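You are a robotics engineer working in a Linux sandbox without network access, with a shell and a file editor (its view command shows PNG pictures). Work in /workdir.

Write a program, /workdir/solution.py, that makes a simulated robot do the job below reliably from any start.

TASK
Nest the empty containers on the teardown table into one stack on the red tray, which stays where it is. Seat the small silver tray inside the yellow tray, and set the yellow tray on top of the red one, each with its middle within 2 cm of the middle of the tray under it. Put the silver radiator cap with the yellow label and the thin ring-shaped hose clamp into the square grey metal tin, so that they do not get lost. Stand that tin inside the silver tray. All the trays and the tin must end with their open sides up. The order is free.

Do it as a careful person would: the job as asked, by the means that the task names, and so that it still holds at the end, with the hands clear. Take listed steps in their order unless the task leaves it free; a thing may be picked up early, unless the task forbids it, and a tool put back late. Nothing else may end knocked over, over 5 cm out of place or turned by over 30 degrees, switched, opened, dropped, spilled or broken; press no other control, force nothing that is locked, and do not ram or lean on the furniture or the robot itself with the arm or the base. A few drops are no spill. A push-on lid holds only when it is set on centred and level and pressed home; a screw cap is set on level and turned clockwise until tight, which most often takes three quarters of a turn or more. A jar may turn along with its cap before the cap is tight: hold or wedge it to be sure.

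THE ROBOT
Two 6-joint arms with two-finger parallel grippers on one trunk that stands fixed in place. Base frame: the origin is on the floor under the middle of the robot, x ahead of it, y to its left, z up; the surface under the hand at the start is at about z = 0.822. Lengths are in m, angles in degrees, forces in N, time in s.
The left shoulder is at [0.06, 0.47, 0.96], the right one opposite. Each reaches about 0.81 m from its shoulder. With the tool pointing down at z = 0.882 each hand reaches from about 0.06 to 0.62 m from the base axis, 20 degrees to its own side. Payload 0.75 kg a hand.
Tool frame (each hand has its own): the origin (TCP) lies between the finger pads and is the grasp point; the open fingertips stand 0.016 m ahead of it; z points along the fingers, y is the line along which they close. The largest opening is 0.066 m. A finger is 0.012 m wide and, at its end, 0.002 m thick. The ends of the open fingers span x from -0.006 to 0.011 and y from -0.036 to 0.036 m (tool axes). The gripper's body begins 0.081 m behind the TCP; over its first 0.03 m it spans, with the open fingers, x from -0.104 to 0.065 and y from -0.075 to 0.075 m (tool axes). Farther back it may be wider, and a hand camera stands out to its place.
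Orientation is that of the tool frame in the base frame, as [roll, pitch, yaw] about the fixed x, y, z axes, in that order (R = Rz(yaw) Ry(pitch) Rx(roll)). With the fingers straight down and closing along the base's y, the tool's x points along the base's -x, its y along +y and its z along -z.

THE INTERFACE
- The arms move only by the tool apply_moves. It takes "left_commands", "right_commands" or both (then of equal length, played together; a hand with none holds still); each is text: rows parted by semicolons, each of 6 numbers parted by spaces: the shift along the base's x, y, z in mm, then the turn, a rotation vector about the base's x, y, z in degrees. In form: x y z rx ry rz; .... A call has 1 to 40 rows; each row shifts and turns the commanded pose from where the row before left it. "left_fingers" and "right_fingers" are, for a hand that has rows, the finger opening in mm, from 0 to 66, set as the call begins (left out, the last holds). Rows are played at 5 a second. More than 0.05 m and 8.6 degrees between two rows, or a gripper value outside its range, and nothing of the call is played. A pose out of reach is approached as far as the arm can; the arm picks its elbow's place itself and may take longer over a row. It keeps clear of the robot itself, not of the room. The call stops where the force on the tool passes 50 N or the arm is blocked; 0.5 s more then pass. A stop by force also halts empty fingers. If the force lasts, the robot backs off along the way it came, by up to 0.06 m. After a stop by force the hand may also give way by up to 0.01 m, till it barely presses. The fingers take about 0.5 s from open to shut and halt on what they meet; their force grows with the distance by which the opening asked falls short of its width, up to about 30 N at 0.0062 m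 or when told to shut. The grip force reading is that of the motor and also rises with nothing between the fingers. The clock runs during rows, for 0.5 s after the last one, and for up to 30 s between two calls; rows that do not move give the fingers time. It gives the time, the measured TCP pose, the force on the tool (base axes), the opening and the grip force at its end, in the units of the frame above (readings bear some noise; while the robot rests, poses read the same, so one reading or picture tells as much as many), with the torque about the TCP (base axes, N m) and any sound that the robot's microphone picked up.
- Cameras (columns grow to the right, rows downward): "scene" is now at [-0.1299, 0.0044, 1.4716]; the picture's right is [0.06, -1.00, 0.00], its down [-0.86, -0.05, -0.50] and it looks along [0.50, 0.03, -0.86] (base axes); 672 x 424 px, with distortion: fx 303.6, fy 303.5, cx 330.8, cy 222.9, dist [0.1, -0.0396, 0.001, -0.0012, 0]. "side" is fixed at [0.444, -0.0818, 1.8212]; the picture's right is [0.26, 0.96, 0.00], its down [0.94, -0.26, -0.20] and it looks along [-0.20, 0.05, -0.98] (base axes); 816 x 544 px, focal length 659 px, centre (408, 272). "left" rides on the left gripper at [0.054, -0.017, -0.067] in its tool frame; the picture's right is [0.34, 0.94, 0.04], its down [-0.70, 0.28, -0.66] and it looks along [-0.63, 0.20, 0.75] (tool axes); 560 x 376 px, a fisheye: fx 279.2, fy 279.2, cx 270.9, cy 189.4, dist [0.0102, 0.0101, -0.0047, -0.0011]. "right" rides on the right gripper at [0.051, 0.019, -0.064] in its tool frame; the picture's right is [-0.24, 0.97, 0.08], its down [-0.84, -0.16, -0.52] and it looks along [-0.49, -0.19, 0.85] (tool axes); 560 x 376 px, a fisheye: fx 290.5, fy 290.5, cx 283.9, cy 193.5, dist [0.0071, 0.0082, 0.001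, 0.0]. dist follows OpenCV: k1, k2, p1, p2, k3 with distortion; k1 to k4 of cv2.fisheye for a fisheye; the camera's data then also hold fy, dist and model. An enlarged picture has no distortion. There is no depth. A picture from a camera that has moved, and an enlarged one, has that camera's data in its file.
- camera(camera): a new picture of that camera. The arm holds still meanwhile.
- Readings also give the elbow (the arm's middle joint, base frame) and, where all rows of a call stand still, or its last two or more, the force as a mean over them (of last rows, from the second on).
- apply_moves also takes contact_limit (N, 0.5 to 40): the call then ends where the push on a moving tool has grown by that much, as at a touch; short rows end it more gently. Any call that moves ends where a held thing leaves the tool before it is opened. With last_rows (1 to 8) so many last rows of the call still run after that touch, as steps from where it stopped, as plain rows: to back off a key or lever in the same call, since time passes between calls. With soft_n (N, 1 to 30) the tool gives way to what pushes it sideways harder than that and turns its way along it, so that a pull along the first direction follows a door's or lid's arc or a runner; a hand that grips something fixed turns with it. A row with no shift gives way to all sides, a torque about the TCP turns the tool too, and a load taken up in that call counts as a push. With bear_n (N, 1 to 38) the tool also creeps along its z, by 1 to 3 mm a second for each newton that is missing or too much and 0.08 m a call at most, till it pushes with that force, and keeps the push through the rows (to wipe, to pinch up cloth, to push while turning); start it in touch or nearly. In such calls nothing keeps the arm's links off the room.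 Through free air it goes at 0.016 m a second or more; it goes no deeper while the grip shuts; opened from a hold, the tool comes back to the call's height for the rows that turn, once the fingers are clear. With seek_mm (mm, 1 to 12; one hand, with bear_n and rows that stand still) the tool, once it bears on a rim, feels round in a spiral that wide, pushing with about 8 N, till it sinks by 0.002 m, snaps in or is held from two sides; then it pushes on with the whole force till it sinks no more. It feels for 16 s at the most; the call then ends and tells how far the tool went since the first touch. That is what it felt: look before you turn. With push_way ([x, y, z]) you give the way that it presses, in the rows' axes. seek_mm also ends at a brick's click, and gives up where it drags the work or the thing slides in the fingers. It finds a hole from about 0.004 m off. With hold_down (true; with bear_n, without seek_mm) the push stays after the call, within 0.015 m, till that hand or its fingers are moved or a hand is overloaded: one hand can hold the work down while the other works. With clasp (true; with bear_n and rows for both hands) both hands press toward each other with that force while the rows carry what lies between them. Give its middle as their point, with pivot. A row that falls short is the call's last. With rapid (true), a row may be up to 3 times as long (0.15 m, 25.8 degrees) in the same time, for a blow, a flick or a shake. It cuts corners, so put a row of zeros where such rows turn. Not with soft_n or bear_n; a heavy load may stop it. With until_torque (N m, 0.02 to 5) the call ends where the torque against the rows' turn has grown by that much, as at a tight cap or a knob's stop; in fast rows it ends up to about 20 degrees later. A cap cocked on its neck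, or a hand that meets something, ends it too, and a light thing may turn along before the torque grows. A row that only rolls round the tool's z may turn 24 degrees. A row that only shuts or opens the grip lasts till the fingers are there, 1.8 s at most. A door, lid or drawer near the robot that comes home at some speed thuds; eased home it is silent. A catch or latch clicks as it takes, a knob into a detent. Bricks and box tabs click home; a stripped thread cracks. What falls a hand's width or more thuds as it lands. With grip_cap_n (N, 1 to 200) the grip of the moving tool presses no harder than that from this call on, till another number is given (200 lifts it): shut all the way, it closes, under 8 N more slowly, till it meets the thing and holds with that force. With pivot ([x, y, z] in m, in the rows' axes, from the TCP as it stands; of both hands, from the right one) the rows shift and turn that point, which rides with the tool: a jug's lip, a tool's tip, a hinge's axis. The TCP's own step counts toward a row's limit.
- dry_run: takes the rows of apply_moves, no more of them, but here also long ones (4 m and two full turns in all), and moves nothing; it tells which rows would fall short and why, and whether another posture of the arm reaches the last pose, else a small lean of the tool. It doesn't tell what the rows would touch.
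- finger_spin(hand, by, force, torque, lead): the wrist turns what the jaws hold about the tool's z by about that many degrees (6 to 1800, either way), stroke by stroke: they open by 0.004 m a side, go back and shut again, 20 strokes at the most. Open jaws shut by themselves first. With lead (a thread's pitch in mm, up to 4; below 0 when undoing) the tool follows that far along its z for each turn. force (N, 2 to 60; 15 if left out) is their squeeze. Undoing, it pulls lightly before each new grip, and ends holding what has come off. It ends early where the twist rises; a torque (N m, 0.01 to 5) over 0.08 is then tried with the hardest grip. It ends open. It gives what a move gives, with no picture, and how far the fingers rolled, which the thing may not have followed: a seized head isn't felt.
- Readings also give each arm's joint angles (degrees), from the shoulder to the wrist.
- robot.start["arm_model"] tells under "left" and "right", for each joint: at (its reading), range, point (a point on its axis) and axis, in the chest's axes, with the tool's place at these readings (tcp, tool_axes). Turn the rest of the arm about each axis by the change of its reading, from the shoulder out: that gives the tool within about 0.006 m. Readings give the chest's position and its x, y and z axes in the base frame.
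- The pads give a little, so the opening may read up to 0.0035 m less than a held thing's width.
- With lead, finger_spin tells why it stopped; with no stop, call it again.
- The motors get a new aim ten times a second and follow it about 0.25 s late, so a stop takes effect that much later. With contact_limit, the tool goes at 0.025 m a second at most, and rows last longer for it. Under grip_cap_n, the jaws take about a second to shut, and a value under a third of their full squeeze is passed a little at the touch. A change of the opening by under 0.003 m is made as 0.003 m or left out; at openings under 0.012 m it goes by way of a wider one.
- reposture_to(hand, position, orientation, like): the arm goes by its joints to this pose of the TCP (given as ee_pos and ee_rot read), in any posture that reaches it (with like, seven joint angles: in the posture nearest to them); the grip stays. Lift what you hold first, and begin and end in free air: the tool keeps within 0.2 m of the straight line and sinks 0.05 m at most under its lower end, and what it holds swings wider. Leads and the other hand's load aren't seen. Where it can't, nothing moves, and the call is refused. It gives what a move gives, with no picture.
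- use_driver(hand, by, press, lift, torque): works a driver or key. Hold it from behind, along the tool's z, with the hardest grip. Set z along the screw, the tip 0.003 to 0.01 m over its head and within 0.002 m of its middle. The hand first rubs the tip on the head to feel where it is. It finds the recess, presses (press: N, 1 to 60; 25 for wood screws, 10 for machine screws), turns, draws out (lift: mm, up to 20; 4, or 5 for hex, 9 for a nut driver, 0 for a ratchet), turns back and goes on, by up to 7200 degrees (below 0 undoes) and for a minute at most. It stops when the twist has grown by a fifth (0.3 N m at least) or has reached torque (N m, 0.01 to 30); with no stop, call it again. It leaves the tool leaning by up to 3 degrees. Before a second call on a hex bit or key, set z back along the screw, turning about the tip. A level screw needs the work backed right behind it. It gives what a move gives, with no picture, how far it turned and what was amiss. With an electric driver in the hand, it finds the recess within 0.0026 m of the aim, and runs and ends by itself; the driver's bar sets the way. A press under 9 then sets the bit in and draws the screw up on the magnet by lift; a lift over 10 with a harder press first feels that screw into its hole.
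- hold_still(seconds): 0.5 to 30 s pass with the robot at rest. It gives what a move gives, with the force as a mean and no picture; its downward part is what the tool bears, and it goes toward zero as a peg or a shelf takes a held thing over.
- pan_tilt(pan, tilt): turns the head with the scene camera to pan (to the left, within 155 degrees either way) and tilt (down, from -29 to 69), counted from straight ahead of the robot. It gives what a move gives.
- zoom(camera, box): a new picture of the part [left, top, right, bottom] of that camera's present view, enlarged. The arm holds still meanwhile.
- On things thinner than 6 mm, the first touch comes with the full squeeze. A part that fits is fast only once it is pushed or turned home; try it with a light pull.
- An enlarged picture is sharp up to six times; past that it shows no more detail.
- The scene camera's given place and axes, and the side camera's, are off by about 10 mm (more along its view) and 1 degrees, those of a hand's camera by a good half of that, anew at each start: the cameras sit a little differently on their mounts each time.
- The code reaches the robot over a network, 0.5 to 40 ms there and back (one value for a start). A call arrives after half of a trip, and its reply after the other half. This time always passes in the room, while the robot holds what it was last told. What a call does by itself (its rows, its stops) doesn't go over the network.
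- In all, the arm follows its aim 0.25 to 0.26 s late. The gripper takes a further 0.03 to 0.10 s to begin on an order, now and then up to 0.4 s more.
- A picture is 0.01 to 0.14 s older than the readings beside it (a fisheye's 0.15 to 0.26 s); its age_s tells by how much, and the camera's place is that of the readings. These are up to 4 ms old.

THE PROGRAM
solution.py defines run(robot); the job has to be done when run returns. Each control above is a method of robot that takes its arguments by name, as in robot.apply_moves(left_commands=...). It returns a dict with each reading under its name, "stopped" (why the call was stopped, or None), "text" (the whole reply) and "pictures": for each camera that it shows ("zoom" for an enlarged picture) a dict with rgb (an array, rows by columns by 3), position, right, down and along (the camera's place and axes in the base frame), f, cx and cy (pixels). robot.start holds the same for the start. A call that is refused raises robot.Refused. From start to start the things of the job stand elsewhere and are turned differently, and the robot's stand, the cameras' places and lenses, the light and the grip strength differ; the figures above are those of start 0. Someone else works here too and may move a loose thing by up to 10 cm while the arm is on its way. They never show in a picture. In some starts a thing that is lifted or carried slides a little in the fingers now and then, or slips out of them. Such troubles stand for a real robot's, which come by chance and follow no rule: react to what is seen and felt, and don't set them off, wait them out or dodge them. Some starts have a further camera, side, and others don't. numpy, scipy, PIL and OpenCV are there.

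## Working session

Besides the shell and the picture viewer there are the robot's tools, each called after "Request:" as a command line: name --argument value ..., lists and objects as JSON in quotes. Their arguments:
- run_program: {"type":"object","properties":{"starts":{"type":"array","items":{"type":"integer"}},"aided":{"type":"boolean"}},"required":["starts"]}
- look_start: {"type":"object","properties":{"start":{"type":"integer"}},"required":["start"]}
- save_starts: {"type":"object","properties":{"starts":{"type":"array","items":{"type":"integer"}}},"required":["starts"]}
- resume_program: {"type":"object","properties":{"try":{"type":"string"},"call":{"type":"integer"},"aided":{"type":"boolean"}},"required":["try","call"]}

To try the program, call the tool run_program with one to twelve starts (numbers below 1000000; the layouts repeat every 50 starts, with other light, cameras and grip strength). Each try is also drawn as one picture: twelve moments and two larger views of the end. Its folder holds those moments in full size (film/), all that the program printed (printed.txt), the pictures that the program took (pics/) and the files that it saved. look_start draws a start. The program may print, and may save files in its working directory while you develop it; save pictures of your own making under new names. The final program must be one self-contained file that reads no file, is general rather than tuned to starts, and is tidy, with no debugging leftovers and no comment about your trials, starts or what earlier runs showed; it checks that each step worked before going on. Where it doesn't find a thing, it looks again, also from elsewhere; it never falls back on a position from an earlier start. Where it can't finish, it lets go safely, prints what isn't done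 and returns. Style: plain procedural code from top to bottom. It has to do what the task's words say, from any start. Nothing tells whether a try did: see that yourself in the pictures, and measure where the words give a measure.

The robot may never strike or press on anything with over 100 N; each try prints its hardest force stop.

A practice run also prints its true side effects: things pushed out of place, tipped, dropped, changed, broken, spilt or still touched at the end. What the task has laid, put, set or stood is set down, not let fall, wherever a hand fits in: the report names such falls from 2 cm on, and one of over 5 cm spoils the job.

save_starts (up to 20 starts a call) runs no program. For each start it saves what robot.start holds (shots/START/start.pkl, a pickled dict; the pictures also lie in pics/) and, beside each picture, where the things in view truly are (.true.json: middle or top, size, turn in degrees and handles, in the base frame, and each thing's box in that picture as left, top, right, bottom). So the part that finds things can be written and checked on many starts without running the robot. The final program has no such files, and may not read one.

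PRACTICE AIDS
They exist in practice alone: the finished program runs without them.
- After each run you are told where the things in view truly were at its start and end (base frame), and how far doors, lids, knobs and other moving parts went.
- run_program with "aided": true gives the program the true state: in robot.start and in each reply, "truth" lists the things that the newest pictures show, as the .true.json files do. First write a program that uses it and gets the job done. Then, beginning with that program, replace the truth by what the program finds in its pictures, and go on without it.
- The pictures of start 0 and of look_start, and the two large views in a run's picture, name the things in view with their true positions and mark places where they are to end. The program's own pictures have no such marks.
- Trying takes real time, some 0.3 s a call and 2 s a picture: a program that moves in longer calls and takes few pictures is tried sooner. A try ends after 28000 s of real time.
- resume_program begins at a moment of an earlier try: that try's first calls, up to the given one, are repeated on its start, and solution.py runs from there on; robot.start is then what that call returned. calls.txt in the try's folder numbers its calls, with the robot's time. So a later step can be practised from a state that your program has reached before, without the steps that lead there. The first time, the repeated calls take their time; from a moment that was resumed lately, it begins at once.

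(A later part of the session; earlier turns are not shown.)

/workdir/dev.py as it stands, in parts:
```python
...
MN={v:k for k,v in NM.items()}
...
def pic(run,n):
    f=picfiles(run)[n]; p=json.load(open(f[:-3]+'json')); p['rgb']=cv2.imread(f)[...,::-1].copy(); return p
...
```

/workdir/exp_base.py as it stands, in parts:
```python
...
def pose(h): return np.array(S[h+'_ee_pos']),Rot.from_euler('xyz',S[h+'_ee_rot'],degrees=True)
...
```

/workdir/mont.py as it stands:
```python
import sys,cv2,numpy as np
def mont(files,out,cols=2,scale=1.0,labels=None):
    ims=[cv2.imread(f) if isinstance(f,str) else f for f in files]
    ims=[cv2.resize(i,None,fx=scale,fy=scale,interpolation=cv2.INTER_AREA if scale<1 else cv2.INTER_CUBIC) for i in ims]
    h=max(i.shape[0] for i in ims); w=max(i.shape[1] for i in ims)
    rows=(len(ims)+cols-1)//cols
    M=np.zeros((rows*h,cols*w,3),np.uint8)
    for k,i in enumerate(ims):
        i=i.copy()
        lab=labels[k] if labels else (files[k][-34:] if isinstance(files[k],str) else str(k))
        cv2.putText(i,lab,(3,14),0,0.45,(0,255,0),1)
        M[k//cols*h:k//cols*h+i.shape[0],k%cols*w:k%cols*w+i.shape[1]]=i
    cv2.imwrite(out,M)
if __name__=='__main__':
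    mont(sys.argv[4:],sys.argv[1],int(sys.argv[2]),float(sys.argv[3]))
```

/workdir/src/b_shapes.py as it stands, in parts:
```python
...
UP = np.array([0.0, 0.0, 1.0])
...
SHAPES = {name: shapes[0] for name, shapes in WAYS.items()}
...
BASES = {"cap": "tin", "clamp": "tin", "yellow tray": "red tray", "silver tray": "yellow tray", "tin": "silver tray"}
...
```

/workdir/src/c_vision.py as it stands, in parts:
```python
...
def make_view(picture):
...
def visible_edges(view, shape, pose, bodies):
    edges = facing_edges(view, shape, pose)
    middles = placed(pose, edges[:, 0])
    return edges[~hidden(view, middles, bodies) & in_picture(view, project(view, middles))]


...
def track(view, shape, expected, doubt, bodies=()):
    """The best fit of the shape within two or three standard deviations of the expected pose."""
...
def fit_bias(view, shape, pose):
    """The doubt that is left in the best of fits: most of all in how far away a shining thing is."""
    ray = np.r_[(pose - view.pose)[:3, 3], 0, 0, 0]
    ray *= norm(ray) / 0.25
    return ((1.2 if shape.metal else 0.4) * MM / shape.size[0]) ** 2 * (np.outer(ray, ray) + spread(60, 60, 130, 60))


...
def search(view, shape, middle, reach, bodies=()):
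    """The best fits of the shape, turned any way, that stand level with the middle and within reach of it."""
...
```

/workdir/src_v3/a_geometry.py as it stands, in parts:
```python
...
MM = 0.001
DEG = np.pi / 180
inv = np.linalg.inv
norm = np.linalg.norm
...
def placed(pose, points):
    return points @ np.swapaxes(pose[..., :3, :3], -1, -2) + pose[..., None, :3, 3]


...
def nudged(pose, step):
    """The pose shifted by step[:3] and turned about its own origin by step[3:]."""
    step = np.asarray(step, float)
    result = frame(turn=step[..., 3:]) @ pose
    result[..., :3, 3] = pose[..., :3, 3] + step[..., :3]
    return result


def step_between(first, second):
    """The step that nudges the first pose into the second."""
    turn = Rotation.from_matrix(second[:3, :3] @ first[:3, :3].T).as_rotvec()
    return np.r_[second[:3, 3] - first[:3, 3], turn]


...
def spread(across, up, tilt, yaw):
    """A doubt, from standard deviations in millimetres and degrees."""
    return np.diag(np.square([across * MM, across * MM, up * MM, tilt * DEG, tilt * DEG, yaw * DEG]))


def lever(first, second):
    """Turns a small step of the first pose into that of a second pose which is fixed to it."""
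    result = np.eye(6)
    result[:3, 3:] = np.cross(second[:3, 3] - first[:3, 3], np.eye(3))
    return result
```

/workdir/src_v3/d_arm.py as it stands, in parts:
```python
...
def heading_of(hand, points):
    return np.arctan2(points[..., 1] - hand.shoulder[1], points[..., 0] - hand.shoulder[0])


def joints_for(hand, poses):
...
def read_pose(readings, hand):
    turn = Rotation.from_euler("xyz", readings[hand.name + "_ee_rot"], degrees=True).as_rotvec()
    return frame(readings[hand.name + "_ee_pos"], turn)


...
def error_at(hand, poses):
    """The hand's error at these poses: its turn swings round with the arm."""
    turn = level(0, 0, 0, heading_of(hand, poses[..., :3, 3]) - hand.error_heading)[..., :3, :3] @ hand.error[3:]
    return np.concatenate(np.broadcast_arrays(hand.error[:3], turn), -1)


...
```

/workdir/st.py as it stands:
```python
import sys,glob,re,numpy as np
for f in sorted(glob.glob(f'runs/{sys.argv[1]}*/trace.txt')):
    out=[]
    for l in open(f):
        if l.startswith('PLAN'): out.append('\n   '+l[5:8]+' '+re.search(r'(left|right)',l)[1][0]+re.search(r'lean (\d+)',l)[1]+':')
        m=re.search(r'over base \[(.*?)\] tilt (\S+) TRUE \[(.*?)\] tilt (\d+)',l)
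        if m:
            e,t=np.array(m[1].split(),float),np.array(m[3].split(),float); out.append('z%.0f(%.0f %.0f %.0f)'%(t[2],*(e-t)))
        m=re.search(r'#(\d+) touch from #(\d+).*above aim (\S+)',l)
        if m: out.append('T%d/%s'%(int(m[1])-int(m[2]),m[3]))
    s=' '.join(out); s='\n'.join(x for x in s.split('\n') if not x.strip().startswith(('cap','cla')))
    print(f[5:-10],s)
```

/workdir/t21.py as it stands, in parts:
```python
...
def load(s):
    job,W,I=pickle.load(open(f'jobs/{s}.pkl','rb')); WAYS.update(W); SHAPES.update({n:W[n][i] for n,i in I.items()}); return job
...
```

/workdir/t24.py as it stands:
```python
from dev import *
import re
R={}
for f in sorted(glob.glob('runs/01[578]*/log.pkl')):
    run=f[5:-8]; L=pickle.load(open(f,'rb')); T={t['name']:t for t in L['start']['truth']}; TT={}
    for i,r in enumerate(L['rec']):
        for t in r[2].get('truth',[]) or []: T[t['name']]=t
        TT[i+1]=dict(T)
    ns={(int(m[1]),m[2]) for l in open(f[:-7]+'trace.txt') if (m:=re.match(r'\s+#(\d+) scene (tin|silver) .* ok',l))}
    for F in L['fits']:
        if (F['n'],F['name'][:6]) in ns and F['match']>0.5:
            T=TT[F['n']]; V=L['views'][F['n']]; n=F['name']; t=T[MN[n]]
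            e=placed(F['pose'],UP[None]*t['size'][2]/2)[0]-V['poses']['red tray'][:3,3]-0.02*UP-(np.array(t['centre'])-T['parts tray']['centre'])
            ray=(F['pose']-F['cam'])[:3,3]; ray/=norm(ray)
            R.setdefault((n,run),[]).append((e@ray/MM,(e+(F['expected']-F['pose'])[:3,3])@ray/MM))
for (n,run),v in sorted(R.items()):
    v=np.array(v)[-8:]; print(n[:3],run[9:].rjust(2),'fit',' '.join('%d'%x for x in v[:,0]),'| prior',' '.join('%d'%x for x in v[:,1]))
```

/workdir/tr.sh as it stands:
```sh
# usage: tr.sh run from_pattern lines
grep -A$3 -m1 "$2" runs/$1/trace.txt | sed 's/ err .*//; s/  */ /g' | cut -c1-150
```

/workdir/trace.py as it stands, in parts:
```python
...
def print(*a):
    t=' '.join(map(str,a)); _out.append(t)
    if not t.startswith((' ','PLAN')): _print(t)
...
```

View /workdir/v/a.png

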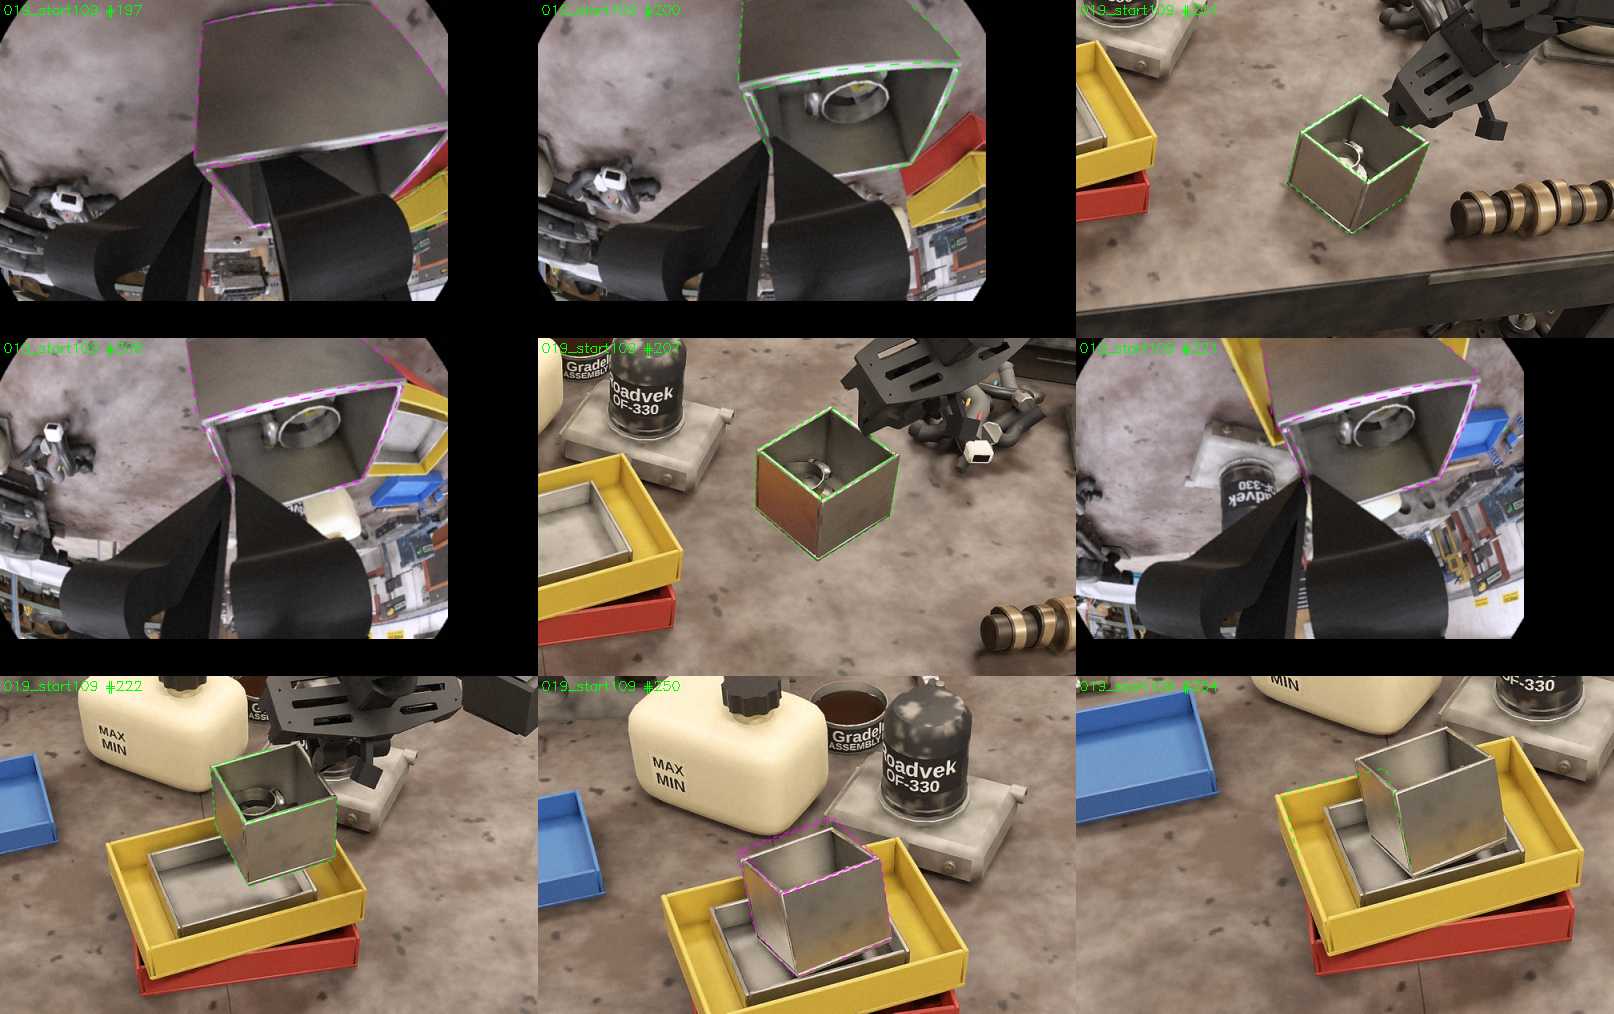

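```bash
cd /workdir && cat > t26.py <<'E'
import sys,glob,re,numpy as np
for f in sorted(glob.glob('runs/01[2-9]*/trace.txt')+glob.glob('runs/02*/trace.txt')):
    cur=None;out=[]
    for l in open(f):
        if l.startswith('PLAN'): cur=[l[5:8],[],[]]; out.append(cur)
        m=re.search(r'#(\d+) grip +m(\S+) n(\d+) \[(.*?)\]',l)
        if m and cur:
            v=np.array(m[4].split(),float); cur[1].append(v[2])
        if cur and ('left the tool' in l and not l.startswith(' ') or 'has slid' in l or 'askew' in l): cur[2].append(l.strip()[-25:] if 'left the' not in l else 'SLIP')
    for n,z,e in out:
        if z and (sum(z)<-7 or e): print(f[5:-10],n,'sum %.0f'%sum(z),' '.join('%.0f'%x for x in z),e)
E
python3 t26.py
```

```text
012_start16 sil sum -17 -15 -0 -0 -0 -0 -0 -0 -0 -0 -0 -0 []
012_start17 yel sum -17 -16 -0 -0 -0 -0 -0 []
012_start20 yel sum -19 -13 -0 -0 -0 0 -5 0 0 0 -0 0 -1 []
012_start22 cap sum -1 -1 ['SLIP']
012_start7 yel sum -14 -1 -0 -10 -2 -0 -0 -0 0 -0 -0 -0 []
013_start17 yel sum -14 -14 -0 0 0 -0 -0 -0 0 0 -0 0 0 0 []
013_start17 tin sum -21 -18 -1 -2 -1 2 []
013_start23 sil sum -11 -7 0 0 1 -1 -0 0 0 -4 []
013_start23 tin sum -33 -22 -11 ['SLIP']
013_start26 sil sum -11 -11 -0 -0 -0 0 0 0 1 []
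013_start26 tin sum -25 -25 -1 -0 -0 -0 -0 -0 2 ['n has slid in the fingers']
015_start12 cap sum -2 0 -3 ['SLIP']
017_start52 sil sum -22 -0 0 -0 -0 -0 -3 -12 0 -7 0 []
017_start52 tin sum -9 0 -0 0 0 -0 -4 -6 0 0 []
017_start65 sil sum -4 -4 ['y has slid in the fingers']
018_start72 yel sum -7 -1 -2 -0 -0 -0 -0 -0 -0 -3 0 0 []
019_start109 tin sum -33 -23 -1 -9 -0 -0 0 1 -0 ['SLIP']
019_start57 tin sum 2 -1 0 1 0 0 0 -2 -0 -0 3 ['n has slid in the fingers']
```

```bash
cd /workdir && sh tr.sh 019_start57 "PLAN tin" 75
```

```text
PLAN tin right -> silver tray lean 28 cost 1.6 carry 115-115 grip [ -3.6 -37.9 62.2] goal [531.8 -58.3 874.5] yaw 5 0s
 #197 move right [ 266.3 310.0 -112.5] miss [ -4.3 0.3 -10.4 -1.2 0.8 -0.4] strain 0.00
 #198 sight yellow m0.89 n8 ok [-0.8 0.5 -0.6 -0.1 0.3 -0.6]
 #198 sight tin m0.63 n26 ok [ 2.0 -1.1 -0.5 0.1 -0.0 0.5]
 #199 move right [ 3.0 0.3 -37.5] miss [ 0.6 -1.4 2.7 0.2 -0.1 -0.2] strain 0.00
 #200 sight tin m0.67 n31 ok [ 3.1 -0.5 -1.0 0.0 0.0 -0.0]
 #201 move right [ -3.7 1.8 -33.7] miss [-1.7 1.1 -0.4 0.3 -0.1 0.1] strain 0.00
 #202 sight tin m0.54 n23 ok [ 0.8 -0.5 -0.2 0.0 0.1 0.1]
 #203 move right [ 0.9 -0.6 -31.3] miss [ 0.5 0.8 -0.3 -0.4 -0.1 0.3] strain 0.00
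 #204 sight tin m0.47 n35 ok [-0.8 0.3 1.0 0.1 0.1 0.1]
 #206 move right [ 0.0 0.0 114.3] miss [-0.8 0.2 -8.5 -0.6 1.4 0.2] strain 0.00
 #207 grip m0.43 n29 [ 0.0 -0.6 -0.7 -0.3 -0.2 0.2] open 3.3
 #208 scene tin m0.72 n65 ok [-0.1 -0.1 0.2 -0.1 -0.2 -0.3]
 #209 move right [-0.7 34.7 8.9] miss [ 0.4 -1.9 3.7 0.2 -0.3 -0.1] strain 0.00
 #210 grip m0.39 n28 [0.0 0.0 0.0 0.0 0.0 0.0] open 3.3
 #211 scene tin m0.69 n64 ok [ 0.1 0.2 0.1 -0.1 -0.2 0.0]
 #212 move right [ 0.1 36.5 -3.8] miss [ 0.0 -0.6 -1.5 -0.4 -0.1 -0.2] strain 0.00
 #213 grip m0.42 n31 [ 0.6 0.8 1.0 1.2 -1.3 -0.7] open 3.3
 #214 scene tin m0.67 n60 ok [ 0.5 -0.4 0.7 -0.5 -0.1 0.7]
 #215 move right [ 1.2 36.2 0.5] miss [ 0.1 1.1 -2.5 -0.1 -0.1 0.1] strain 0.00
 #216 grip m0.36 n31 [0.0 0.0 0.0 0.0 0.0 0.0] open 3.3
 #217 scene tin m0.65 n60 ok [ 0.2 0.5 0.3 -0.4 -0.1 0.5]
 #218 move right [ 0.2 33.3 2.2] miss [-0.1 0.9 -2.1 -0.5 -0.1 0.0] strain 0.12
 #219 grip m0.38 n31 [0.0 0.0 0.0 0.0 0.0 0.0] open 3.3
 #220 scene tin m0.69 n57 ok [-0.7 1.0 -0.9 -0.1 0.1 0.0]
 #221 move right [ 1.4 32.9 3.0] miss [ 0.6 -0.8 -0.2 -0.0 0.1 -0.2] strain 0.65
 #222 sight yellow m0.70 n12 ok [-1.6 -0.2 -1.6 0.1 0.1 -0.4]
 #222 grip m0.37 n31 [0.0 0.0 0.0 0.0 0.0 0.0] open 3.3
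 #223 scene tin m0.68 n53 ok [ 1.6 -0.4 0.3 0.2 0.4 -0.1]
 #222 sight silver m0.00 n0 NO [0.0 0.0 0.0 0.0 0.0 0.0]
 load tin over base [ 0.5 -1.0 67.4] tilt 0.6 TRUE [-2.0 -1.0 70.0] tilt 2
 #224 move right [ -0.7 1.3 -27.3] miss [ 0.6 1.4 1.2 0.5 0.2 -0.2] strain 0.61
 #225 sight yellow m0.64 n13 ok [-0.0 -0.1 0.1 -0.0 -0.0 -0.0]
 #225 grip m0.49 n30 [ 2.2 1.4 -1.8 1.3 -0.1 1.3] open 3.3
 #226 scene tin m0.62 n53 ok [ 5.3 -0.5 -1.0 -0.1 0.1 -0.3]
 #225 sight silver m0.00 n4 NO [0.0 0.0 0.0 0.0 0.0 0.0]
 load tin over base [ 8.1 2.5 38.7] tilt 1.6 TRUE [-2.0 2.0 45.0] tilt 2
 #227 move right [-8.8 -0.7 2.3] miss [ 1.1 0.2 -2.5 -0.1 -0.3 0.5] strain 0.40
 #228 sight yellow m0.63 n13 ok [ 0.1 0.2 -0.3 0.0 0.0 0.1]
 #228 grip m0.48 n30 [-0.1 0.0 -0.1 0.1 0.1 0.1] open 3.3
 #229 scene tin m0.68 n54 ok [ 1.9 -0.1 -0.8 -0.3 0.0 -0.2]
 #228 sight silver m0.00 n3 NO [0.0 0.0 0.0 0.0 0.0 0.0]
 load tin over base [ 3.1 -0.1 36.0] tilt 0.4 TRUE [-10.0 1.0 43.0] tilt 2
 #230 move right [-3.2 -0.3 3.7] miss [-1.0 0.6 0.3 -0.1 0.0 0.1] strain 0.32
 #231 sight yellow m0.63 n13 ok [ 0.1 0.2 -0.2 0.0 0.0 0.0]
 #231 grip m0.49 n30 [ 0.1 0.1 -0.0 0.1 -0.0 0.1] open 3.3
 #232 scene tin m0.71 n54 ok [ 1.2 -0.1 -0.7 -0.2 -0.0 -0.1]
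 #231 sight silver m0.00 n3 NO [0.0 0.0 0.0 0.0 0.0 0.0]
 load tin over base [ 0.3 0.3 39.1] tilt 0.2 TRUE [-14.0 1.0 47.0] tilt 2
 #233 move right [ -0.4 -0.6 -35.3] miss [ 4.4 -4.7 9.8 0.5 -1.3 -0.7] strain 0.23
 #235 touch from #233 moved [-0.9 -1.6 -1.7 -0.0 0.5 -0.6] above aim 8.4
 #236 sight yellow m0.67 n10 ok [-9.1 -1.1 1.8 0.5 0.4 -0.1]
 #236 grip m0.44 n19 [-8.2 -3.6 3.3 -3.5 9.8 -1.5] open 3.3
 #237 scene tin m0.50 n42 NO [0.0 0.0 0.0 0.0 0.0 0.0]
 #237 scene tin m0.52 n47 ok [-0.3 2.4 0.1 0.3 0.1 0.2]
the tin has slid in the fingers
 #238 move right [ 0.0 0.0 -8.0] miss [ 0.5 0.6 7.7 0.0 -0.2 0.3] strain 0.02
 #241 touch from #238 moved [ 0.6 0.1 0.0 0.4 -0.6 -0.1] above aim 0.2
 #243 move right [ 0.0 0.0 50.7] miss [-1.2 3.1 -6.2 -0.1 0.9 0.6] strain 0.34
 #245 move right [-262.0 -480.0 106.4] miss [-0.2 0.9 18.0 1.4 -1.1 -0.4] strain 0.00
 #249 fit clamp m0.36 w0 [ 743.0 -182.3 829.4] yaw -25.8 tilt 0.7 from guess [-4.2 -0.3 2.5 1.0 -0.1 10.5]
 #250 fit clamp m0.30 w0 [ 248.5 -101.6 805.9] yaw 3.4 tilt 5.6 from guess [ 0.6 5.8 -3.5 4.2 -3.7 4.4]
 #251 fit clamp m0.19 w0 [ 672.2 -197.9 818.3] yaw -96.7 tilt 0.5 from guess [ -1.3 11.5 -4.8 1.2 -0.8 156.4]
 #252 fit clamp m0.11 w0 [453.6 -20.1 828.1] yaw 14.9 tilt 7.3 from guess [ 1.6 -18.5 -0.2 -2.7 6.6 -0.4]
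 #253 fit clamp m0.37 w0 [ 722.9 -177.7 844.4] yaw -35.2 tilt 3.8 from guess [ 9.8 -13.8 21.0 -2.5 2.9 4.5]
 #254 fit clamp m0.36 w0 [ 743.6 -181.8 829.1] yaw -27.0 tilt 0.2 from guess [-3.7 0.2 2.3 0.5 0.1 9.3]
 #255 fit clamp m0.37 w0 [ 707.0 -174.1 856.7] yaw -34.0 tilt 0.9 from guess [ 7.4 -2.5 -6.3 1.7 0.4 103.8]
 #256 fit clamp m0.38 w0 [ 650.0 -163.0 898.9] yaw -27.4 tilt 3.1 from guess [ 5.9 -2.2 -8.6 0.5 4.2 -19.0]
 #257 fit clamp m0.29 w0 [218.6 -96.3 857.2] yaw 6.0 tilt 10.5 from guess [ 0.8 0.6 -3.7 9.8 -4.5 6.0]
 #258 fit clamp m0.28 w0 [203.8 -88.8 884.3] yaw 0.5 tilt 4.8 from guess [ 4.4 -0.5 -8.4 -1.7 3.6 -0.9]
 #262 fit cap m0.47 w3 [ 790.3 -209.2 819.0] yaw 78.7 tilt 9.1 from guess [ 23.8 -21.0 -1.3 -4.9 -7.8 -57.2]
 #263 fit cap m0.42 w4 [ 731.1 -203.3 833.9] yaw 112.4 tilt 3.0 from guess [ 2.8 -2.8 4.1 -3.3 -0.0 -45.1]
 #264 fit cap m0.38 w4 [ 641.9 -169.4 828.1] yaw 151.9 tilt 1.4 from guess [ -5.8 17.7 1.8 -1.4 -1.0 120.2]
 #265 fit cap m0.59 w2 [544.5 -66.2 894.2] yaw 81.3 tilt 6.4 from guess [ 9.3 1.9 -4.7 5.1 -6.2 -0.1]
 #266 fit cap m0.49 w2 [553.3 -98.7 899.2] yaw 10.1 tilt 0.8 from guess [ 5.3 -3.4 -5.5 -2.7 5.4 -0.2]
 #267 fit cap m0.47 w1 [ 758.3 -183.7 822.0] yaw 30.7 tilt 0.9 from guess [ 0.1 -0.2 -0.1 -0.2 0.8 0.4]
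```

```bash
cd /workdir && sed -i "s#runs/01\[578\]\*#runs/01[89]*#" t24.py && OMP_NUM_THREADS=1 python3 t24.py | grep tin; python3 st.py 019 | grep -E "start|tin"
```

```text
tin 51 fit -1 2 0 1 0 1 -3 -1 | prior -6 -6 -5 -6 -2 0 -1 -1
tin 53 fit -3 11 -4 -9 -6 -5 -5 -7 | prior -4 -5 -5 -6 -7 -8 -8 -9
tin 54 fit 1 -4 -3 -6 -7 -5 -5 -6 | prior -4 -5 -6 -7 -6 -7 -6 -5
tin 57 fit -5 7 0 15 12 13 18 19 | prior 1 -1 -1 -2 -1 -1 0 0
tin 58 fit -17 -8 -24 -4 -10 -9 40 -57 | prior 0 0 -3 -5 -6 -4 -4 -3
tin 59 fit 12 5 1 6 6 6 4 4 | prior -2 -2 -2 -3 -3 -2 -1 -1
tin 66 fit -3 -9 -7 -6 -7 0 0 -5 | prior 0 -1 -7 -5 -4 -3 -4 -4
tin 70 fit 0 17 18 -4 -1 -3 24 29 | prior -2 -2 -2 -2 0 0 0 0
tin 72 fit -4 -2 -1 -1 13 17 21 -2 | prior -4 -5 -5 -5 -6 -5 -4 -2
tin 74 fit -5 -3 -4 -4 38 1 -5 | prior -4 -3 -4 -5 -1 0 -1
tin 78 fit -1 -2 -2 4 0 0 -1 20 | prior -1 -3 -3 -4 -2 -1 -2 -1
tin 79 fit 25 26 46 34 56 36 1 0 | prior -2 -2 -1 0 0 1 0 1
tin 100 fit -4 -4 -8 13 -7 4 -8 -7 | prior -4 -4 -5 -2 -1 -1 -1 0
tin 105 fit 1 0 11 29 17 18 1 0 | prior 1 1 1 1 1 0 -4 -8
tin 107 fit 4 1 16 14 -1 3 -4 0 | prior 1 0 -1 -1 -3 -3 -3 -5
tin 109 fit 6 4 3 13 2 3 8 7 | prior 2 0 0 -2 -1 -2 -3 -4
tin 114 fit -2 15 0 0 20 4 19 5 | prior -2 -2 0 -1 -1 0 0 0
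tin 121 fit 16 -5 -4 -6 32 20 28 29 | prior -6 -7 -7 -7 -7 -5 -5 -3
tin 25 fit -1 13 12 13 5 -8 -9 -9 | prior 2 1 1 2 3 4 2 4
tin 57 fit 2 2 -2 -5 -8 -5 -6 6 | prior 0 0 0 0 2 7 9 4
tin 59 fit 10 5 0 5 5 4 6 4 | prior -4 -3 -4 -3 -3 -2 -2 -2
tin 63 fit 37 19 39 26 0 23 24 0 | prior 5 5 5 5 2 -3 -9 -8
019_start100 
   tin r14: z66(1 0 -0) z42(2 -0 0) T3/-0.1 z4(2 -0 -1)
019_start105 
   tin r21: z71(2 -2 -1) z41(-1 -1 2) T2/1.2 z4(-0 0 1)
019_start107 
   tin r28: 
   tin r28: z67(0 -0 -0) z40(-1 2 2) T2/2.7 z5(0 -1 -1)
019_start109 
   tin r28:
019_start114 
   tin r14: z66(-2 -1 -1) z42(-1 -1 0) T3/-0.4 z4(0 0 -0)
019_start121 
   tin r14: z64(-0 1 1) z40(0 0 1) T3/0.2 z4(1 -0 -1)
019_start25 
   tin r0: z74(8 -2 -6) z45(9 -2 -3) T3/-2.1 z5(4 -1 -4)
019_start57 
   tin r28: z70(2 0 -3) z45(10 0 -6) z43(13 -1 -7) z47(14 -1 -8) T2/8.4 T3/0.2
019_start59 
   tin r28: z66(2 2 -0) z39(1 2 -0) T3/-0.6 z4(2 0 -0)
019_start63 
   tin r21: z70(0 -1 -1) z43(-4 -1 3) z34(-4 1 4) T2/4.0 z4(-1 2 2)
```

```bash
cd /workdir && cat > t27.py <<'E'
from dev import *
import re,copy
BASE={n:copy.deepcopy(SHAPES[n]) for n in SHAPES}
def scaled(name,L):
    sh=copy.deepcopy(BASE[name])
    for F in L['fits'][::-1]:
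        for p,b,m in F['bodies']:
            if len(b)==5 and abs(b[1,1,2]/b[0,1,0]-sh.blocks[1,1,2]/sh.blocks[0,1,0])<0.002:
                s=b[0,1,0]/sh.blocks[0,1,0]
                for l in (sh.size,sh.blocks,sh.edges[:,:2]): l*=s
                return sh
if __name__=='__main__':
  R=[]
  for f in sorted(glob.glob('runs/01[5789]*/log.pkl')):
    run=f[5:-8]; L=pickle.load(open(f,'rb')); T={t['name']:t for t in L['start']['truth']}; TT={}
    for i,r in enumerate(L['rec']):
        for t in r[2].get('truth',[]) or []: T[t['name']]=t
        TT[i+1]=dict(T)
    ns={(int(m[1]),m[2]) for l in open(f[:-7]+'trace.txt') if (m:=re.match(r'\s+#(\d+) scene (tin|silver) .* ok',l))}
    for F in L['fits']:
        if (F['n'],F['name'][:6]) in ns and F['match']>0.5:
            T=TT[F['n']]; V=L['views'][F['n']]; n=F['name']; t=T[MN[n]]
            d=np.array(t['centre'])-T['parts tray']['centre']
            if norm(d[:2])>0.06 or d[2]<(0.085 if n=='tin' else 0.06): continue
            sh=scaled(n,L); view=make_view(pic(run,F['n'])); view.pose=F['cam']
            ray=(F['pose']-F['cam'])[:3,3]; ray/=norm(ray); a=np.cross(UP,ray); a/=norm(a); A=np.array([ray,a,np.cross(ray,a)])
            err=lambda P: A@(placed(P,UP[None]*t['size'][2]/2)[0]-V['poses']['red tray'][:3,3]-0.02*UP-d)/MM
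            fb=fit_bias(view,sh,F['expected']); out=[err(F['expected']),err(F['pose'])]; ms=[F['match']]
            for k in (0.03,):
                D=F['doubt']-fb+fb*k+spread(1,1,1,1)
                g=track(view,sh,F['expected'],D,F['bodies']); out.append(err(g.pose)); ms.append(g.match)
            R.append((run,n,F['n'],np.array(out),ms))
  pickle.dump(R,open('t27.pkl','wb'))
  for n in('tin','silver tray'):
    v=np.array([r[3] for r in R if r[1]==n]); print(n,len(v),np.array([r[4] for r in R if r[1]==n]).mean(0)*100)
    for k in range(v.shape[1]): print('  mean',v[:,k].mean(0),'sd',v[:,k].std(0),'max',abs(v[:,k]).max(0))
E
time OMP_NUM_THREADS=1 python3 t27.py
```

```text
tin 129 [70.5 69.5]
  mean [-1.5  0.6 -0.1] sd [3.5 1.3 1.7] max [10.4  4.4  5.6]
  mean [5.3 0.6 0.5] sd [13.0  0.8  1.3] max [56.4  3.1  5.3]
  mean [2.4 0.6 0.4] sd [9.8 0.8 1.3] max [42.8  2.6  5.3]
silver tray 113 [68.0 66.4]
  mean [-1.2  0.4 -0.7] sd [3.7 1.6 1.1] max [10.4  6.3  3.1]
  mean [13.6  0.5 -0.4] sd [19.1  2.0  1.1] max [66.9  6.5  2.8]
  mean [ 8.1  0.2 -0.5] sd [16.6  1.7  1.2] max [71.0  5.5  2.8]
real	0m49.376s
user	0m57.545s
sys	0m5.450s
```

```bash
cd /workdir && grep -l Replay *.py; cat t20.py; for f in $(grep -l "class Replay" t*.py); do echo == $f; cat $f; done
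```

```text
solution.py
trace.py
# offline survey from a recorded run -> jobs/<layout>.pkl
from dev import *
RUNS={**{s:'009' for s in (0,2,4,9,14,15)},**{s:'011' for s in (1,3,5,18,19)},**{s:'012' for s in (7,16,20,21,22)},**{s:'013' for s in (17,23,24,26)},**{s:'014' for s in (6,8,10,11,12,13,25,27,28,29)}}
class Fake:
    def __init__(s,run):
        s.run=run; L=pickle.load(open(f'runs/{run}/log.pkl','rb')); s.start=L['start']; s.rec=L['rec']
        s.first=next(i for i,r in enumerate(s.rec) if r[0]=='camera')
        s.last=next((i for i,r in enumerate(s.rec) if i>s.first and r[0]=='apply_moves'),len(s.rec))
        s.readings=dict(s.start)
        for r in s.rec[:s.first]: s.readings.update({k:v for k,v in r[2].items() if k!='pictures'})
    def pan_tilt(s,**k): pass
    def camera(s,camera): return {'pictures':{'scene':pic(s.run,s.first+1)}}
    def zoom(s,camera,box):
        i=min((i for i in range(s.first,s.last) if s.rec[i][0]=='zoom'),key=lambda i:abs(np.subtract(s.rec[i][1]['box'],box)).sum())
        return {'pictures':{'zoom':pic(s.run,i+1)}}
def mk(run):
    r=Fake(run)
    job=SimpleNamespace(robot=r, readings=r.readings, table=TABLE_GUESS, levelling=np.eye(4), first_views=[],poses={}, in_tin={}, lost=[], relays=[], setbacks=[], failed_grips={name: [] for name in BASES},hands=[make_hand(r.start, name) for name in ("left", "right")])
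    aim_head(job,0,50); survey(job); return job
if __name__=='__main__':
    s=sys.argv[1]; run=s if '_' in s else f'{RUNS[int(s)]}_start{s}'; t=time.time(); job=mk(run)
    os.makedirs('jobs',exist_ok=True)
    cells=(grid(MAP_X,MAP_Y)+job.table*UP).reshape(len(MAP_X),len(MAP_Y),3); top=np.zeros(cells.shape,np.float32)
    for v in job.first_views:
        px=project(v,cells); top=np.where(in_picture(v,px)[...,None],sample(v.image,px),top)
    job.top=np.uint8(top); del job.robot,job.first_views,job.scene; job.readings.pop('pictures',None)
    pickle.dump((job,WAYS,{n:next(i for i,w in enumerate(WAYS[n]) if w is SHAPES[n]) for n in SHAPES}),open(f'jobs/{run.split("start")[1]}.pkl','wb'))
    print(run,len(job.poses),'%.0fs'%(time.time()-t))
```

```bash
cd /workdir && cat > t28.py <<'E'
# open-loop replay of the hand filter on logged fits
from t27 import *
import dev
SHORT={'red':'red tray','yel':'yellow tray','sil':'silver tray','tin':'tin'}
def load(run):
    L=pickle.load(open(f'runs/{run}/log.pkl','rb')); T={t['name']:t for t in L['start']['truth']}; TT={}; RD={}; rd=dict(L['start'])
    for i,r in enumerate(L['rec']):
        for t in r[2].get('truth',[]) or []: T[t['name']]=t
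        if r[0]=='apply_moves': rd={**rd,**r[2]}
        TT[i+1]=dict(T); RD[i+1]=rd
    S={n:scaled(n,L) for n in SHORT.values()}; out=[]; cur=None
    for l in open(f'runs/{run}/trace.txt'):
        if l.startswith('PLAN'):
            cur=None
            if l[5:8] in SHORT and '-> None' not in l: cur=SimpleNamespace(run=run,name=SHORT[l[5:8]],hand=re.search('left|right',l)[0],ev=[]); out.append(cur)
            continue
        if not cur: continue
        if not l.startswith(' '): cur=None; continue
        h=SimpleNamespace(name=cur.hand,shoulder=np.add(L['start']['arm_model'][cur.hand]['point'][1],L['start']['chest position'])); cur.shoulder=h.shoulder
        if m:=re.match(r'\s+#(\d+) (sight|scene|grip) +(\w{3})?.*?m(\d\.\d+)',l):
            n=int(m[1]); kind=m[2]; name=cur.name if kind=='grip' else SHORT[m[3]]
            if ' NO ' in l or float(m[4])<=0.4: continue
            F=[F for F in L['fits'] if F['n']==n and F['name']==name and (F['kind']=='close')==(kind=='grip') and abs(F['match']-float(m[4]))<0.006][-1]
            V=L['views'][n]; e=SimpleNamespace(kind=kind,n=n,name=name,reading=read_pose(RD[n],h),info=F['info'],match=F['match'],shape=S[name],held=cur.name not in V['poses'])
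            if kind=='scene':
                p=L['rec'][n-1][2]['pictures']['zoom']; v=make_view({**p,'rgb':np.zeros((424,672,3),np.uint8)}); v.pose=F['cam']
                e.pose,e.cam=F['pose'],F['cam']; e.mid=placed(F['pose'],visible_edges(v,S[name],F['pose'],F['bodies'])[:,0]).mean(0)
            else:
                e.seat=inv(V['tool'])@V['cam']; e.rel=e.seat@inv(F['cam'])@F['pose']; e.known=V['poses'].get(name); e.tool=V['tool']
            cur.ev.append(e); cur.lastn=n
        elif m:=re.search(r'over base \[(.*?)\] tilt (\S+) TRUE \[(.*?)\]',l):
            n=cur.lastn; cur.ev.append(SimpleNamespace(kind='true',n=n,reading=read_pose(RD[n],h),held=True,est=np.array(m[1].split(),float),true=np.array(m[3].split(),float),base=L['views'][n]['poses'][BASES[cur.name]]))
    return [c for c in out if c.ev and not c.ev[0].held and any(e.kind=='true' for e in c.ev)]
def filt(c,P):
    hand=SimpleNamespace(shoulder=c.shoulder,error=step_between(c.ev[0].reading,c.ev[0].tool),doubt=spread(4,4,1,1),grip=None); hand.error_heading=heading_of(hand,c.ev[0].reading[:3,3])
    last=c.ev[0].reading; res=[]; stand=None
    for e in c.ev:
        if e.held and hand.grip is None: hand.grip=inv(stand)@tool
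        s=min(1,norm(joints_for(hand,e.reading)-joints_for(hand,last))/(60*DEG)); last=e.reading
        hand.doubt=(1-s)*hand.doubt+s*spread(*(P.q2 if e.held else P.q))
        tool=nudged(e.reading,error_at(hand,e.reading))
        if e.kind=='true': res.append((e.true[2],(tool@inv(hand.grip)-e.base)[:3,3]/MM-e.true,e.est-e.true)); continue
        if e.kind=='grip': hand.grip=inv(e.rel); continue
        held=e.kind=='scene'; pose=tool@inv(hand.grip) if held else e.known; fp=e.pose if held else tool@e.rel
        if not held and e.name==c.name: stand=e.known
        view=SimpleNamespace(pose=e.cam if held else tool@e.seat); there=lever(tool,pose); slide=np.zeros((6,6))
        if held and P.slide:
            axes=there@np.kron(np.diag([MM,DEG]),tool[:3,:3])*P.slide; slide=axes@axes.T
        doubt=there@hand.doubt@there.T+slide+fit_bias(view,e.shape,pose)+spread(*(P.r2 if held else P.r))
        if held and e.shape.metal and P.ray:
            ray=e.mid-view.pose[:3,3]; doubt[:3,:3]+=np.outer(ray,ray)*P.ray**2
        surprise,gain=step_between(pose,fp),hand.doubt@there.T@inv(doubt)
        if held: hand.grip=inv(nudged(pose,slide@inv(doubt)@surprise))@tool
        tool=nudged(tool,gain@(surprise if held else -surprise))
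        hand.error,hand.error_heading=step_between(e.reading,tool),heading_of(hand,e.reading[:3,3])
        hand.doubt=hand.doubt-gain@(doubt-inv(inv(doubt)+e.info))@gain.T
    return [r for r in res if r[0]>(30 if c.name!='yellow tray' else 46)][-1:]
def test(**k):
    P=SimpleNamespace(**{**dict(q=(8,8,1.5,2),q2=(8,8,1.5,2),slide=None,r=(1,1,.4,.4),r2=(1,1,.4,.4),ray=1),**k}); s=''
    for n in('yellow tray','silver tray','tin'):
        v=np.array([r[2 if k.get('log') else 1] for c in C if c.name==n for r in filt(c,P)]); s+=' | %s %d rms%s max%s'%(n[:3],len(v),np.sqrt((v**2).mean(0)),abs(v).max(0))
    print(s,k)
if os.path.exists('t28.pkl'): C=pickle.load(open('t28.pkl','rb'))
else:
    C=[c for f in sorted(glob.glob('runs/01[5789]*/log.pkl')+glob.glob('runs/02*/log.pkl')) for c in load(f[5:-8])]; pickle.dump(C,open('t28.pkl','wb'))
if __name__=='__main__':
    test(log=1); test(); test(ray=0)
    test(slide=(1.5,1,1.5,1,1,1)); test(r2=(2,2,1,1)); test(r=(2,2,.8,.8)); test(r=(2,2,.8,.8),r2=(2,2,1,1))
    test(q2=(5,5,1.5,2)); test(q2=(3,3,1.5,2)); test(q2=(8,4,1.5,2)); test(q2=(4,8,1.5,2)); test(q2=(8,8,.7,1))
E
time OMP_NUM_THREADS=1 python3 t28.py
```

```text
 | yel 39 rms[1.8 0.7 1.7] max[5.3 1.9 4.9] | sil 39 rms[2.9 1.3 2.6] max[13.3  4.8 11.5] | tin 38 rms[3.8 0.9 2.3] max[14.3  2.4  7.9] {'log': 1}
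 | yel 39 rms[1.8 0.7 1.7] max[5.3 1.9 4.8] | sil 39 rms[1.4 1.1 1.4] max[4.2 2.7 5.6] | tin 38 rms[3.8 0.9 2.3] max[14.3  2.4  7.9] {}
 | yel 39 rms[1.8 0.7 1.7] max[5.3 1.9 4.8] | sil 39 rms[3.2 1.8 2.9] max[13.8  5.2 11.9] | tin 38 rms[3.8 0.9 2.4] max[14.0  2.3  8.1] {'ray': 0}
 | yel 39 rms[1.8 0.7 1.7] max[5.3 1.9 4.7] | sil 39 rms[1.5 1.1 1.5] max[4.5 2.8 6.0] | tin 38 rms[4.1 0.9 2.4] max[14.5  2.4  7.9] {'slide': (1.5, 1, 1.5, 1, 1, 1)}
 | yel 39 rms[1.8 0.6 1.8] max[5.4 1.8 4.9] | sil 39 rms[1.4 1.0 1.4] max[3.7 2.6 5.5] | tin 38 rms[3.7 1.0 2.3] max[14.1  2.5  7.8] {'r2': (2, 2, 1, 1)}
 | yel 39 rms[1.8 0.7 1.7] max[5.3 1.9 4.9] | sil 39 rms[1.4 1.1 1.4] max[4.3 2.7 5.6] | tin 38 rms[3.9 0.9 2.4] max[13.9  2.4  7.5] {'r': (2, 2, 0.8, 0.8)}
 | yel 39 rms[1.8 0.6 1.7] max[5.4 1.8 5.1] | sil 39 rms[1.4 1.0 1.4] max[3.8 2.6 5.6] | tin 38 rms[3.7 0.9 2.3] max[13.8  2.5  7.5] {'r': (2, 2, 0.8, 0.8), 'r2': (2, 2, 1, 1)}
 | yel 39 rms[1.8 0.7 1.7] max[5.5 1.9 4.7] | sil 39 rms[1.4 1.0 1.4] max[4.1 2.6 5.6] | tin 38 rms[3.8 0.9 2.3] max[13.9  2.5  7.6] {'q2': (5, 5, 1.5, 2)}
 | yel 39 rms[1.8 0.7 1.7] max[6.0 1.9 4.9] | sil 39 rms[1.4 1.0 1.4] max[4.0 2.5 5.6] | tin 38 rms[3.7 1.0 2.3] max[13.3  2.5  7.2] {'q2': (3, 3, 1.5, 2)}
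 | yel 39 rms[1.7 0.6 1.6] max[4.7 1.7 4.7] | sil 39 rms[1.4 1.1 1.4] max[4.3 2.7 5.6] | tin 38 rms[3.9 1.0 2.3] max[14.1  2.6  7.7] {'q2': (8, 4, 1.5, 2)}
 | yel 39 rms[1.8 0.7 1.7] max[6.2 2.0 5.4] | sil 39 rms[1.4 1.0 1.4] max[4.0 2.6 5.6] | tin 38 rms[3.7 0.9 2.3] max[13.8  2.4  7.5] {'q2': (4, 8, 1.5, 2)}
 | yel 39 rms[1.8 0.7 1.7] max[5.2 1.8 4.8] | sil 39 rms[1.4 1.1 1.4] max[3.6 2.7 5.6] | tin 38 rms[3.8 0.9 2.3] max[14.0  2.4  7.6] {'q2': (8, 8, 0.7, 1)}
real	0m21.349s
user	0m21.161s
sys	0m0.168s
```

```bash
cd /workdir && cat > t29.py <<'E'
from t28 import *
P=SimpleNamespace(q=(8,8,1.5,2),q2=(8,8,1.5,2),slide=None,r=(1,1,.4,.4),r2=(1,1,.4,.4),ray=1)
P2=SimpleNamespace(**{**vars(P),'r2':(1,1,10,10)})
for c in C:
    if c.name!='tin': continue
    def f(keep,P=P):
        r=filt(SimpleNamespace(**{**vars(c),'ev':[e for e in c.ev if keep(e)]}),P); return r[0][1][[0,2]] if r else None
    last=[e.n for e in c.ev if e.kind=='true' and e.true[2]>30][-1]
    fin=[e for e in c.ev if e.kind=='true'][-1]
    print(c.run.ljust(13),f(lambda e:1),'noscene',f(lambda e:e.kind!='scene'),'nogrip',f(lambda e:e.kind!='grip'),'nosight',f(lambda e:e.kind!='sight' or not e.held),'norot',f(lambda e:1,P2),' '.join(e.name[0] for e in c.ev if e.kind=='sight' and last-3<e.n<=last),'fin',(fin.est-fin.true)[[0,2]])
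E
time OMP_NUM_THREADS=1 python3 t29.py
```

```text
015_start10   [ 0.6 -0.0] noscene [ 0.6 -0.0] nogrip [ 1.6 -0.1] nosight [ 1.0 -0.1] norot [ 0.7 -0.0] y s fin [ 1.4 -0.2]
015_start12   [0.5 0.7] noscene [-0.1  0.1] nogrip [1.8 5.0] nosight [2.8 0.7] norot [0.5 0.7] r y s fin [ 0.0 -0.8]
015_start24   [ 0.6 -0.2] noscene [ 0.6 -0.4] nogrip [ 0.7 -0.7] nosight [ 2.2 -0.3] norot [ 0.7 -0.3] y s fin [ 0.9 -0.9]
015_start25   [ 9.7 -4.2] noscene [ 7.9 -6.4] nogrip [ 8.6 -3.0] nosight [11.0 -5.2] norot [ 9.5 -4.0] y fin [ 5.2 -5.2]
015_start26   [3.4 1.7] noscene [3.2 1.6] nogrip [5.3 0.2] nosight [0.7 4.6] norot [3.4 1.7] y s fin [2.9 1.4]
015_start27   [2.1 0.4] noscene [ 1.6 -0.3] nogrip [ 4.0 -0.4] nosight [5.6 0.1] norot [2.3 0.5] y s fin [ 1.3 -0.9]
015_start28   [2.0 0.2] noscene [ 1.4 -0.6] nogrip [3.2 0.4] nosight [4.0 1.0] norot [2.1 0.2] y s fin [2.9 0.8]
015_start29   [2.0 1.1] noscene [ 0.8 -0.6] nogrip [1.9 1.7] nosight [ 7.1 -0.6] norot [2.3 1.4] y fin [ 0.8 -0.9]
017_start52   [0.1 4.1] noscene [0.2 4.0] nogrip [-1.7 12.1] nosight [ 6.1 -1.2] norot [0.2 4.0] y s fin [-0.4  0.7]
017_start56   [3.1 0.4] noscene [2.8 0.2] nogrip [3.3 0.4] nosight [2.6 2.3] norot [3.1 0.5] y s fin [2.2 0.4]
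017_start61   [0.7 1.0] noscene [0.5 0.6] nogrip [0.6 0.3] nosight [ 5.0 -1.1] norot [0.9 0.9] y s fin [ 1.6 -0.8]
017_start63   [2.4 2.8] noscene [2.5 2.6] nogrip [-0.7  4.1] nosight [ 9.9 -2.3] norot [2.6 2.8] y s fin [-1.0  3.9]
017_start65   [ 4.8 -5.3] noscene [ 4.8 -4.9] nogrip [-0.8  0.7] nosight [ 2.3 -3.1] norot [ 4.6 -5.1] y fin [ 4.2 -3.2]
017_start67   [-0.5  1.1] noscene [-0.7  0.9] nogrip [-0.3  4.5] nosight [0.3 1.2] norot [-0.5  1.1] y s fin [0.2 1.1]
017_start69   [0.3 0.9] noscene [0.4 0.9] nogrip [1.5 1.2] nosight [ 3.8 -1.9] norot [0.5 0.8] s fin [0.4 0.1]
017_start73   [-0.1  1.3] noscene [-0.0  1.4] nogrip [0.5 0.4] nosight [ 2.0 -0.8] norot [-0.1  1.3] y s fin [ 1.3 -1.4]
017_start75   [1.9 0.6] noscene [1.5 0.1] nogrip [2.6 0.6] nosight [ 7.4 -2.9] norot [1.9 0.6] r y s fin [ 0.7 -0.1]
018_start51   [3.5 1.1] noscene [2.3 0.5] nogrip [3.9 0.8] nosight [ 5.6 -0.8] norot [3.9 0.8]  fin [ 0.4 -0.9]
018_start53   [0.3 3.2] noscene [0.4 3.0] nogrip [0.9 3.4] nosight [ 9.5 -4.3] norot [0.5 3.2] y s fin [-0.4  1.2]
018_start54   [2.5 2.0] noscene [-0.3 -0.1] nogrip [3.4 1.2] nosight [ 6.7 -2.2] norot [2.2 2.3]  fin [2.0 0.4]
018_start57   [ 6.4 -2.8] noscene [ 5.7 -3.0] nogrip [ 6.7 -3.0] nosight [ 7.0 -3.2] norot [ 6.3 -2.6] y fin [-0.4  0.3]
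018_start58   [0.6 1.0] noscene [0.5 0.9] nogrip [1.5 0.1] nosight [ 6.3 -4.0] norot [0.7 1.0] r y s fin [0.5 0.3]
018_start59   [-0.3 -1.0] noscene [-0.5 -1.1] nogrip [-0.3 -1.4] nosight [ 1.2 -1.6] norot [-0.3 -1.0] y s fin [ 1.5 -0.9]
018_start66   [0.7 0.2] noscene [ 0.4 -0.4] nogrip [1.3 0.5] nosight [ 5.8 -2.3] norot [0.8 0.3] y s fin [ 0.8 -0.3]
018_start70   [1.1 0.2] noscene [ 0.9 -0.0] nogrip [ 3.5 -0.1] nosight [0.6 2.3] norot [1.1 0.2] r y s fin [ 1.0 -0.4]
018_start72   [2.3 0.6] noscene [2.5 1.3] nogrip [2.8 0.0] nosight [ 2.9 -0.1] norot [2.2 0.7] y fin [ 3.3 -0.8]
018_start74   [1.5 0.8] noscene [ 1.1 -0.2] nogrip [2.4 3.5] nosight [2.6 3.1] norot [1.7 0.9] y s fin [ 1.7 -1.1]
018_start78   [ 1.9 -0.4] noscene [ 1.3 -1.2] nogrip [ 2.2 -0.9] nosight [3.7 1.1] norot [ 2.0 -0.4] y s fin [ 1.6 -1.5]
018_start79   [2.5 0.4] noscene [ 2.1 -0.4] nogrip [4.2 0.0] nosight [5.4 1.0] norot [2.6 0.4] r y s fin [ 1.6 -0.5]
019_start100  [1.6 0.4] noscene [ 1.1 -0.5] nogrip [2.0 0.5] nosight [1.4 4.1] norot [1.7 0.4] r y s fin [ 1.6 -0.9]
019_start105  [-1.2  1.6] noscene [ 1.4 -0.8] nogrip [-1.7  1.9] nosight [ 6.6 -5.5] norot [-0.8  1.2] y fin [-0.5  1.1]
019_start107  [-1.2  1.6] noscene [-1.3  1.3] nogrip [-0.3 -0.6] nosight [ 4.8 -2.8] norot [-1.2  1.6] s fin [ 0.4 -1.4]
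019_start114  [-0.9  0.1] noscene [-1.1 -0.2] nogrip [-0.5  0.2] nosight [0.3 0.9] norot [-0.8  0.1] y s fin [ 0.1 -0.2]
019_start121  [0.4 0.7] noscene [0.3 0.5] nogrip [0.2 3.2] nosight [ 2.6 -0.3] norot [0.4 0.7] r y s fin [ 0.7 -0.7]
019_start25   [ 9.1 -3.4] noscene [ 8.0 -4.8] nogrip [10.3 -4.6] nosight [10.5 -4.7] norot [ 8.9 -3.2] y fin [ 4.1 -3.8]
019_start57   [14.3 -7.9] noscene [13.0 -7.1] nogrip [ 9.7 -4.3] nosight [ 8.3 -2.5] norot [13.7 -7.3] y fin [14.3 -7.9]
019_start59   [ 1.2 -0.3] noscene [ 1.1 -0.4] nogrip [ 0.9 -1.8] nosight [ 2.6 -1.8] norot [ 1.1 -0.3] y s fin [ 2.1 -0.4]
019_start63   [-4.3  4.4] noscene [-4.3  4.2] nogrip [-6.2  6.3] nosight [ 7.1 -4.7] norot [-4.2  4.4] s fin [-1.3  2.4]
real	0m2.517s
user	0m2.487s
sys	0m0.028s
```

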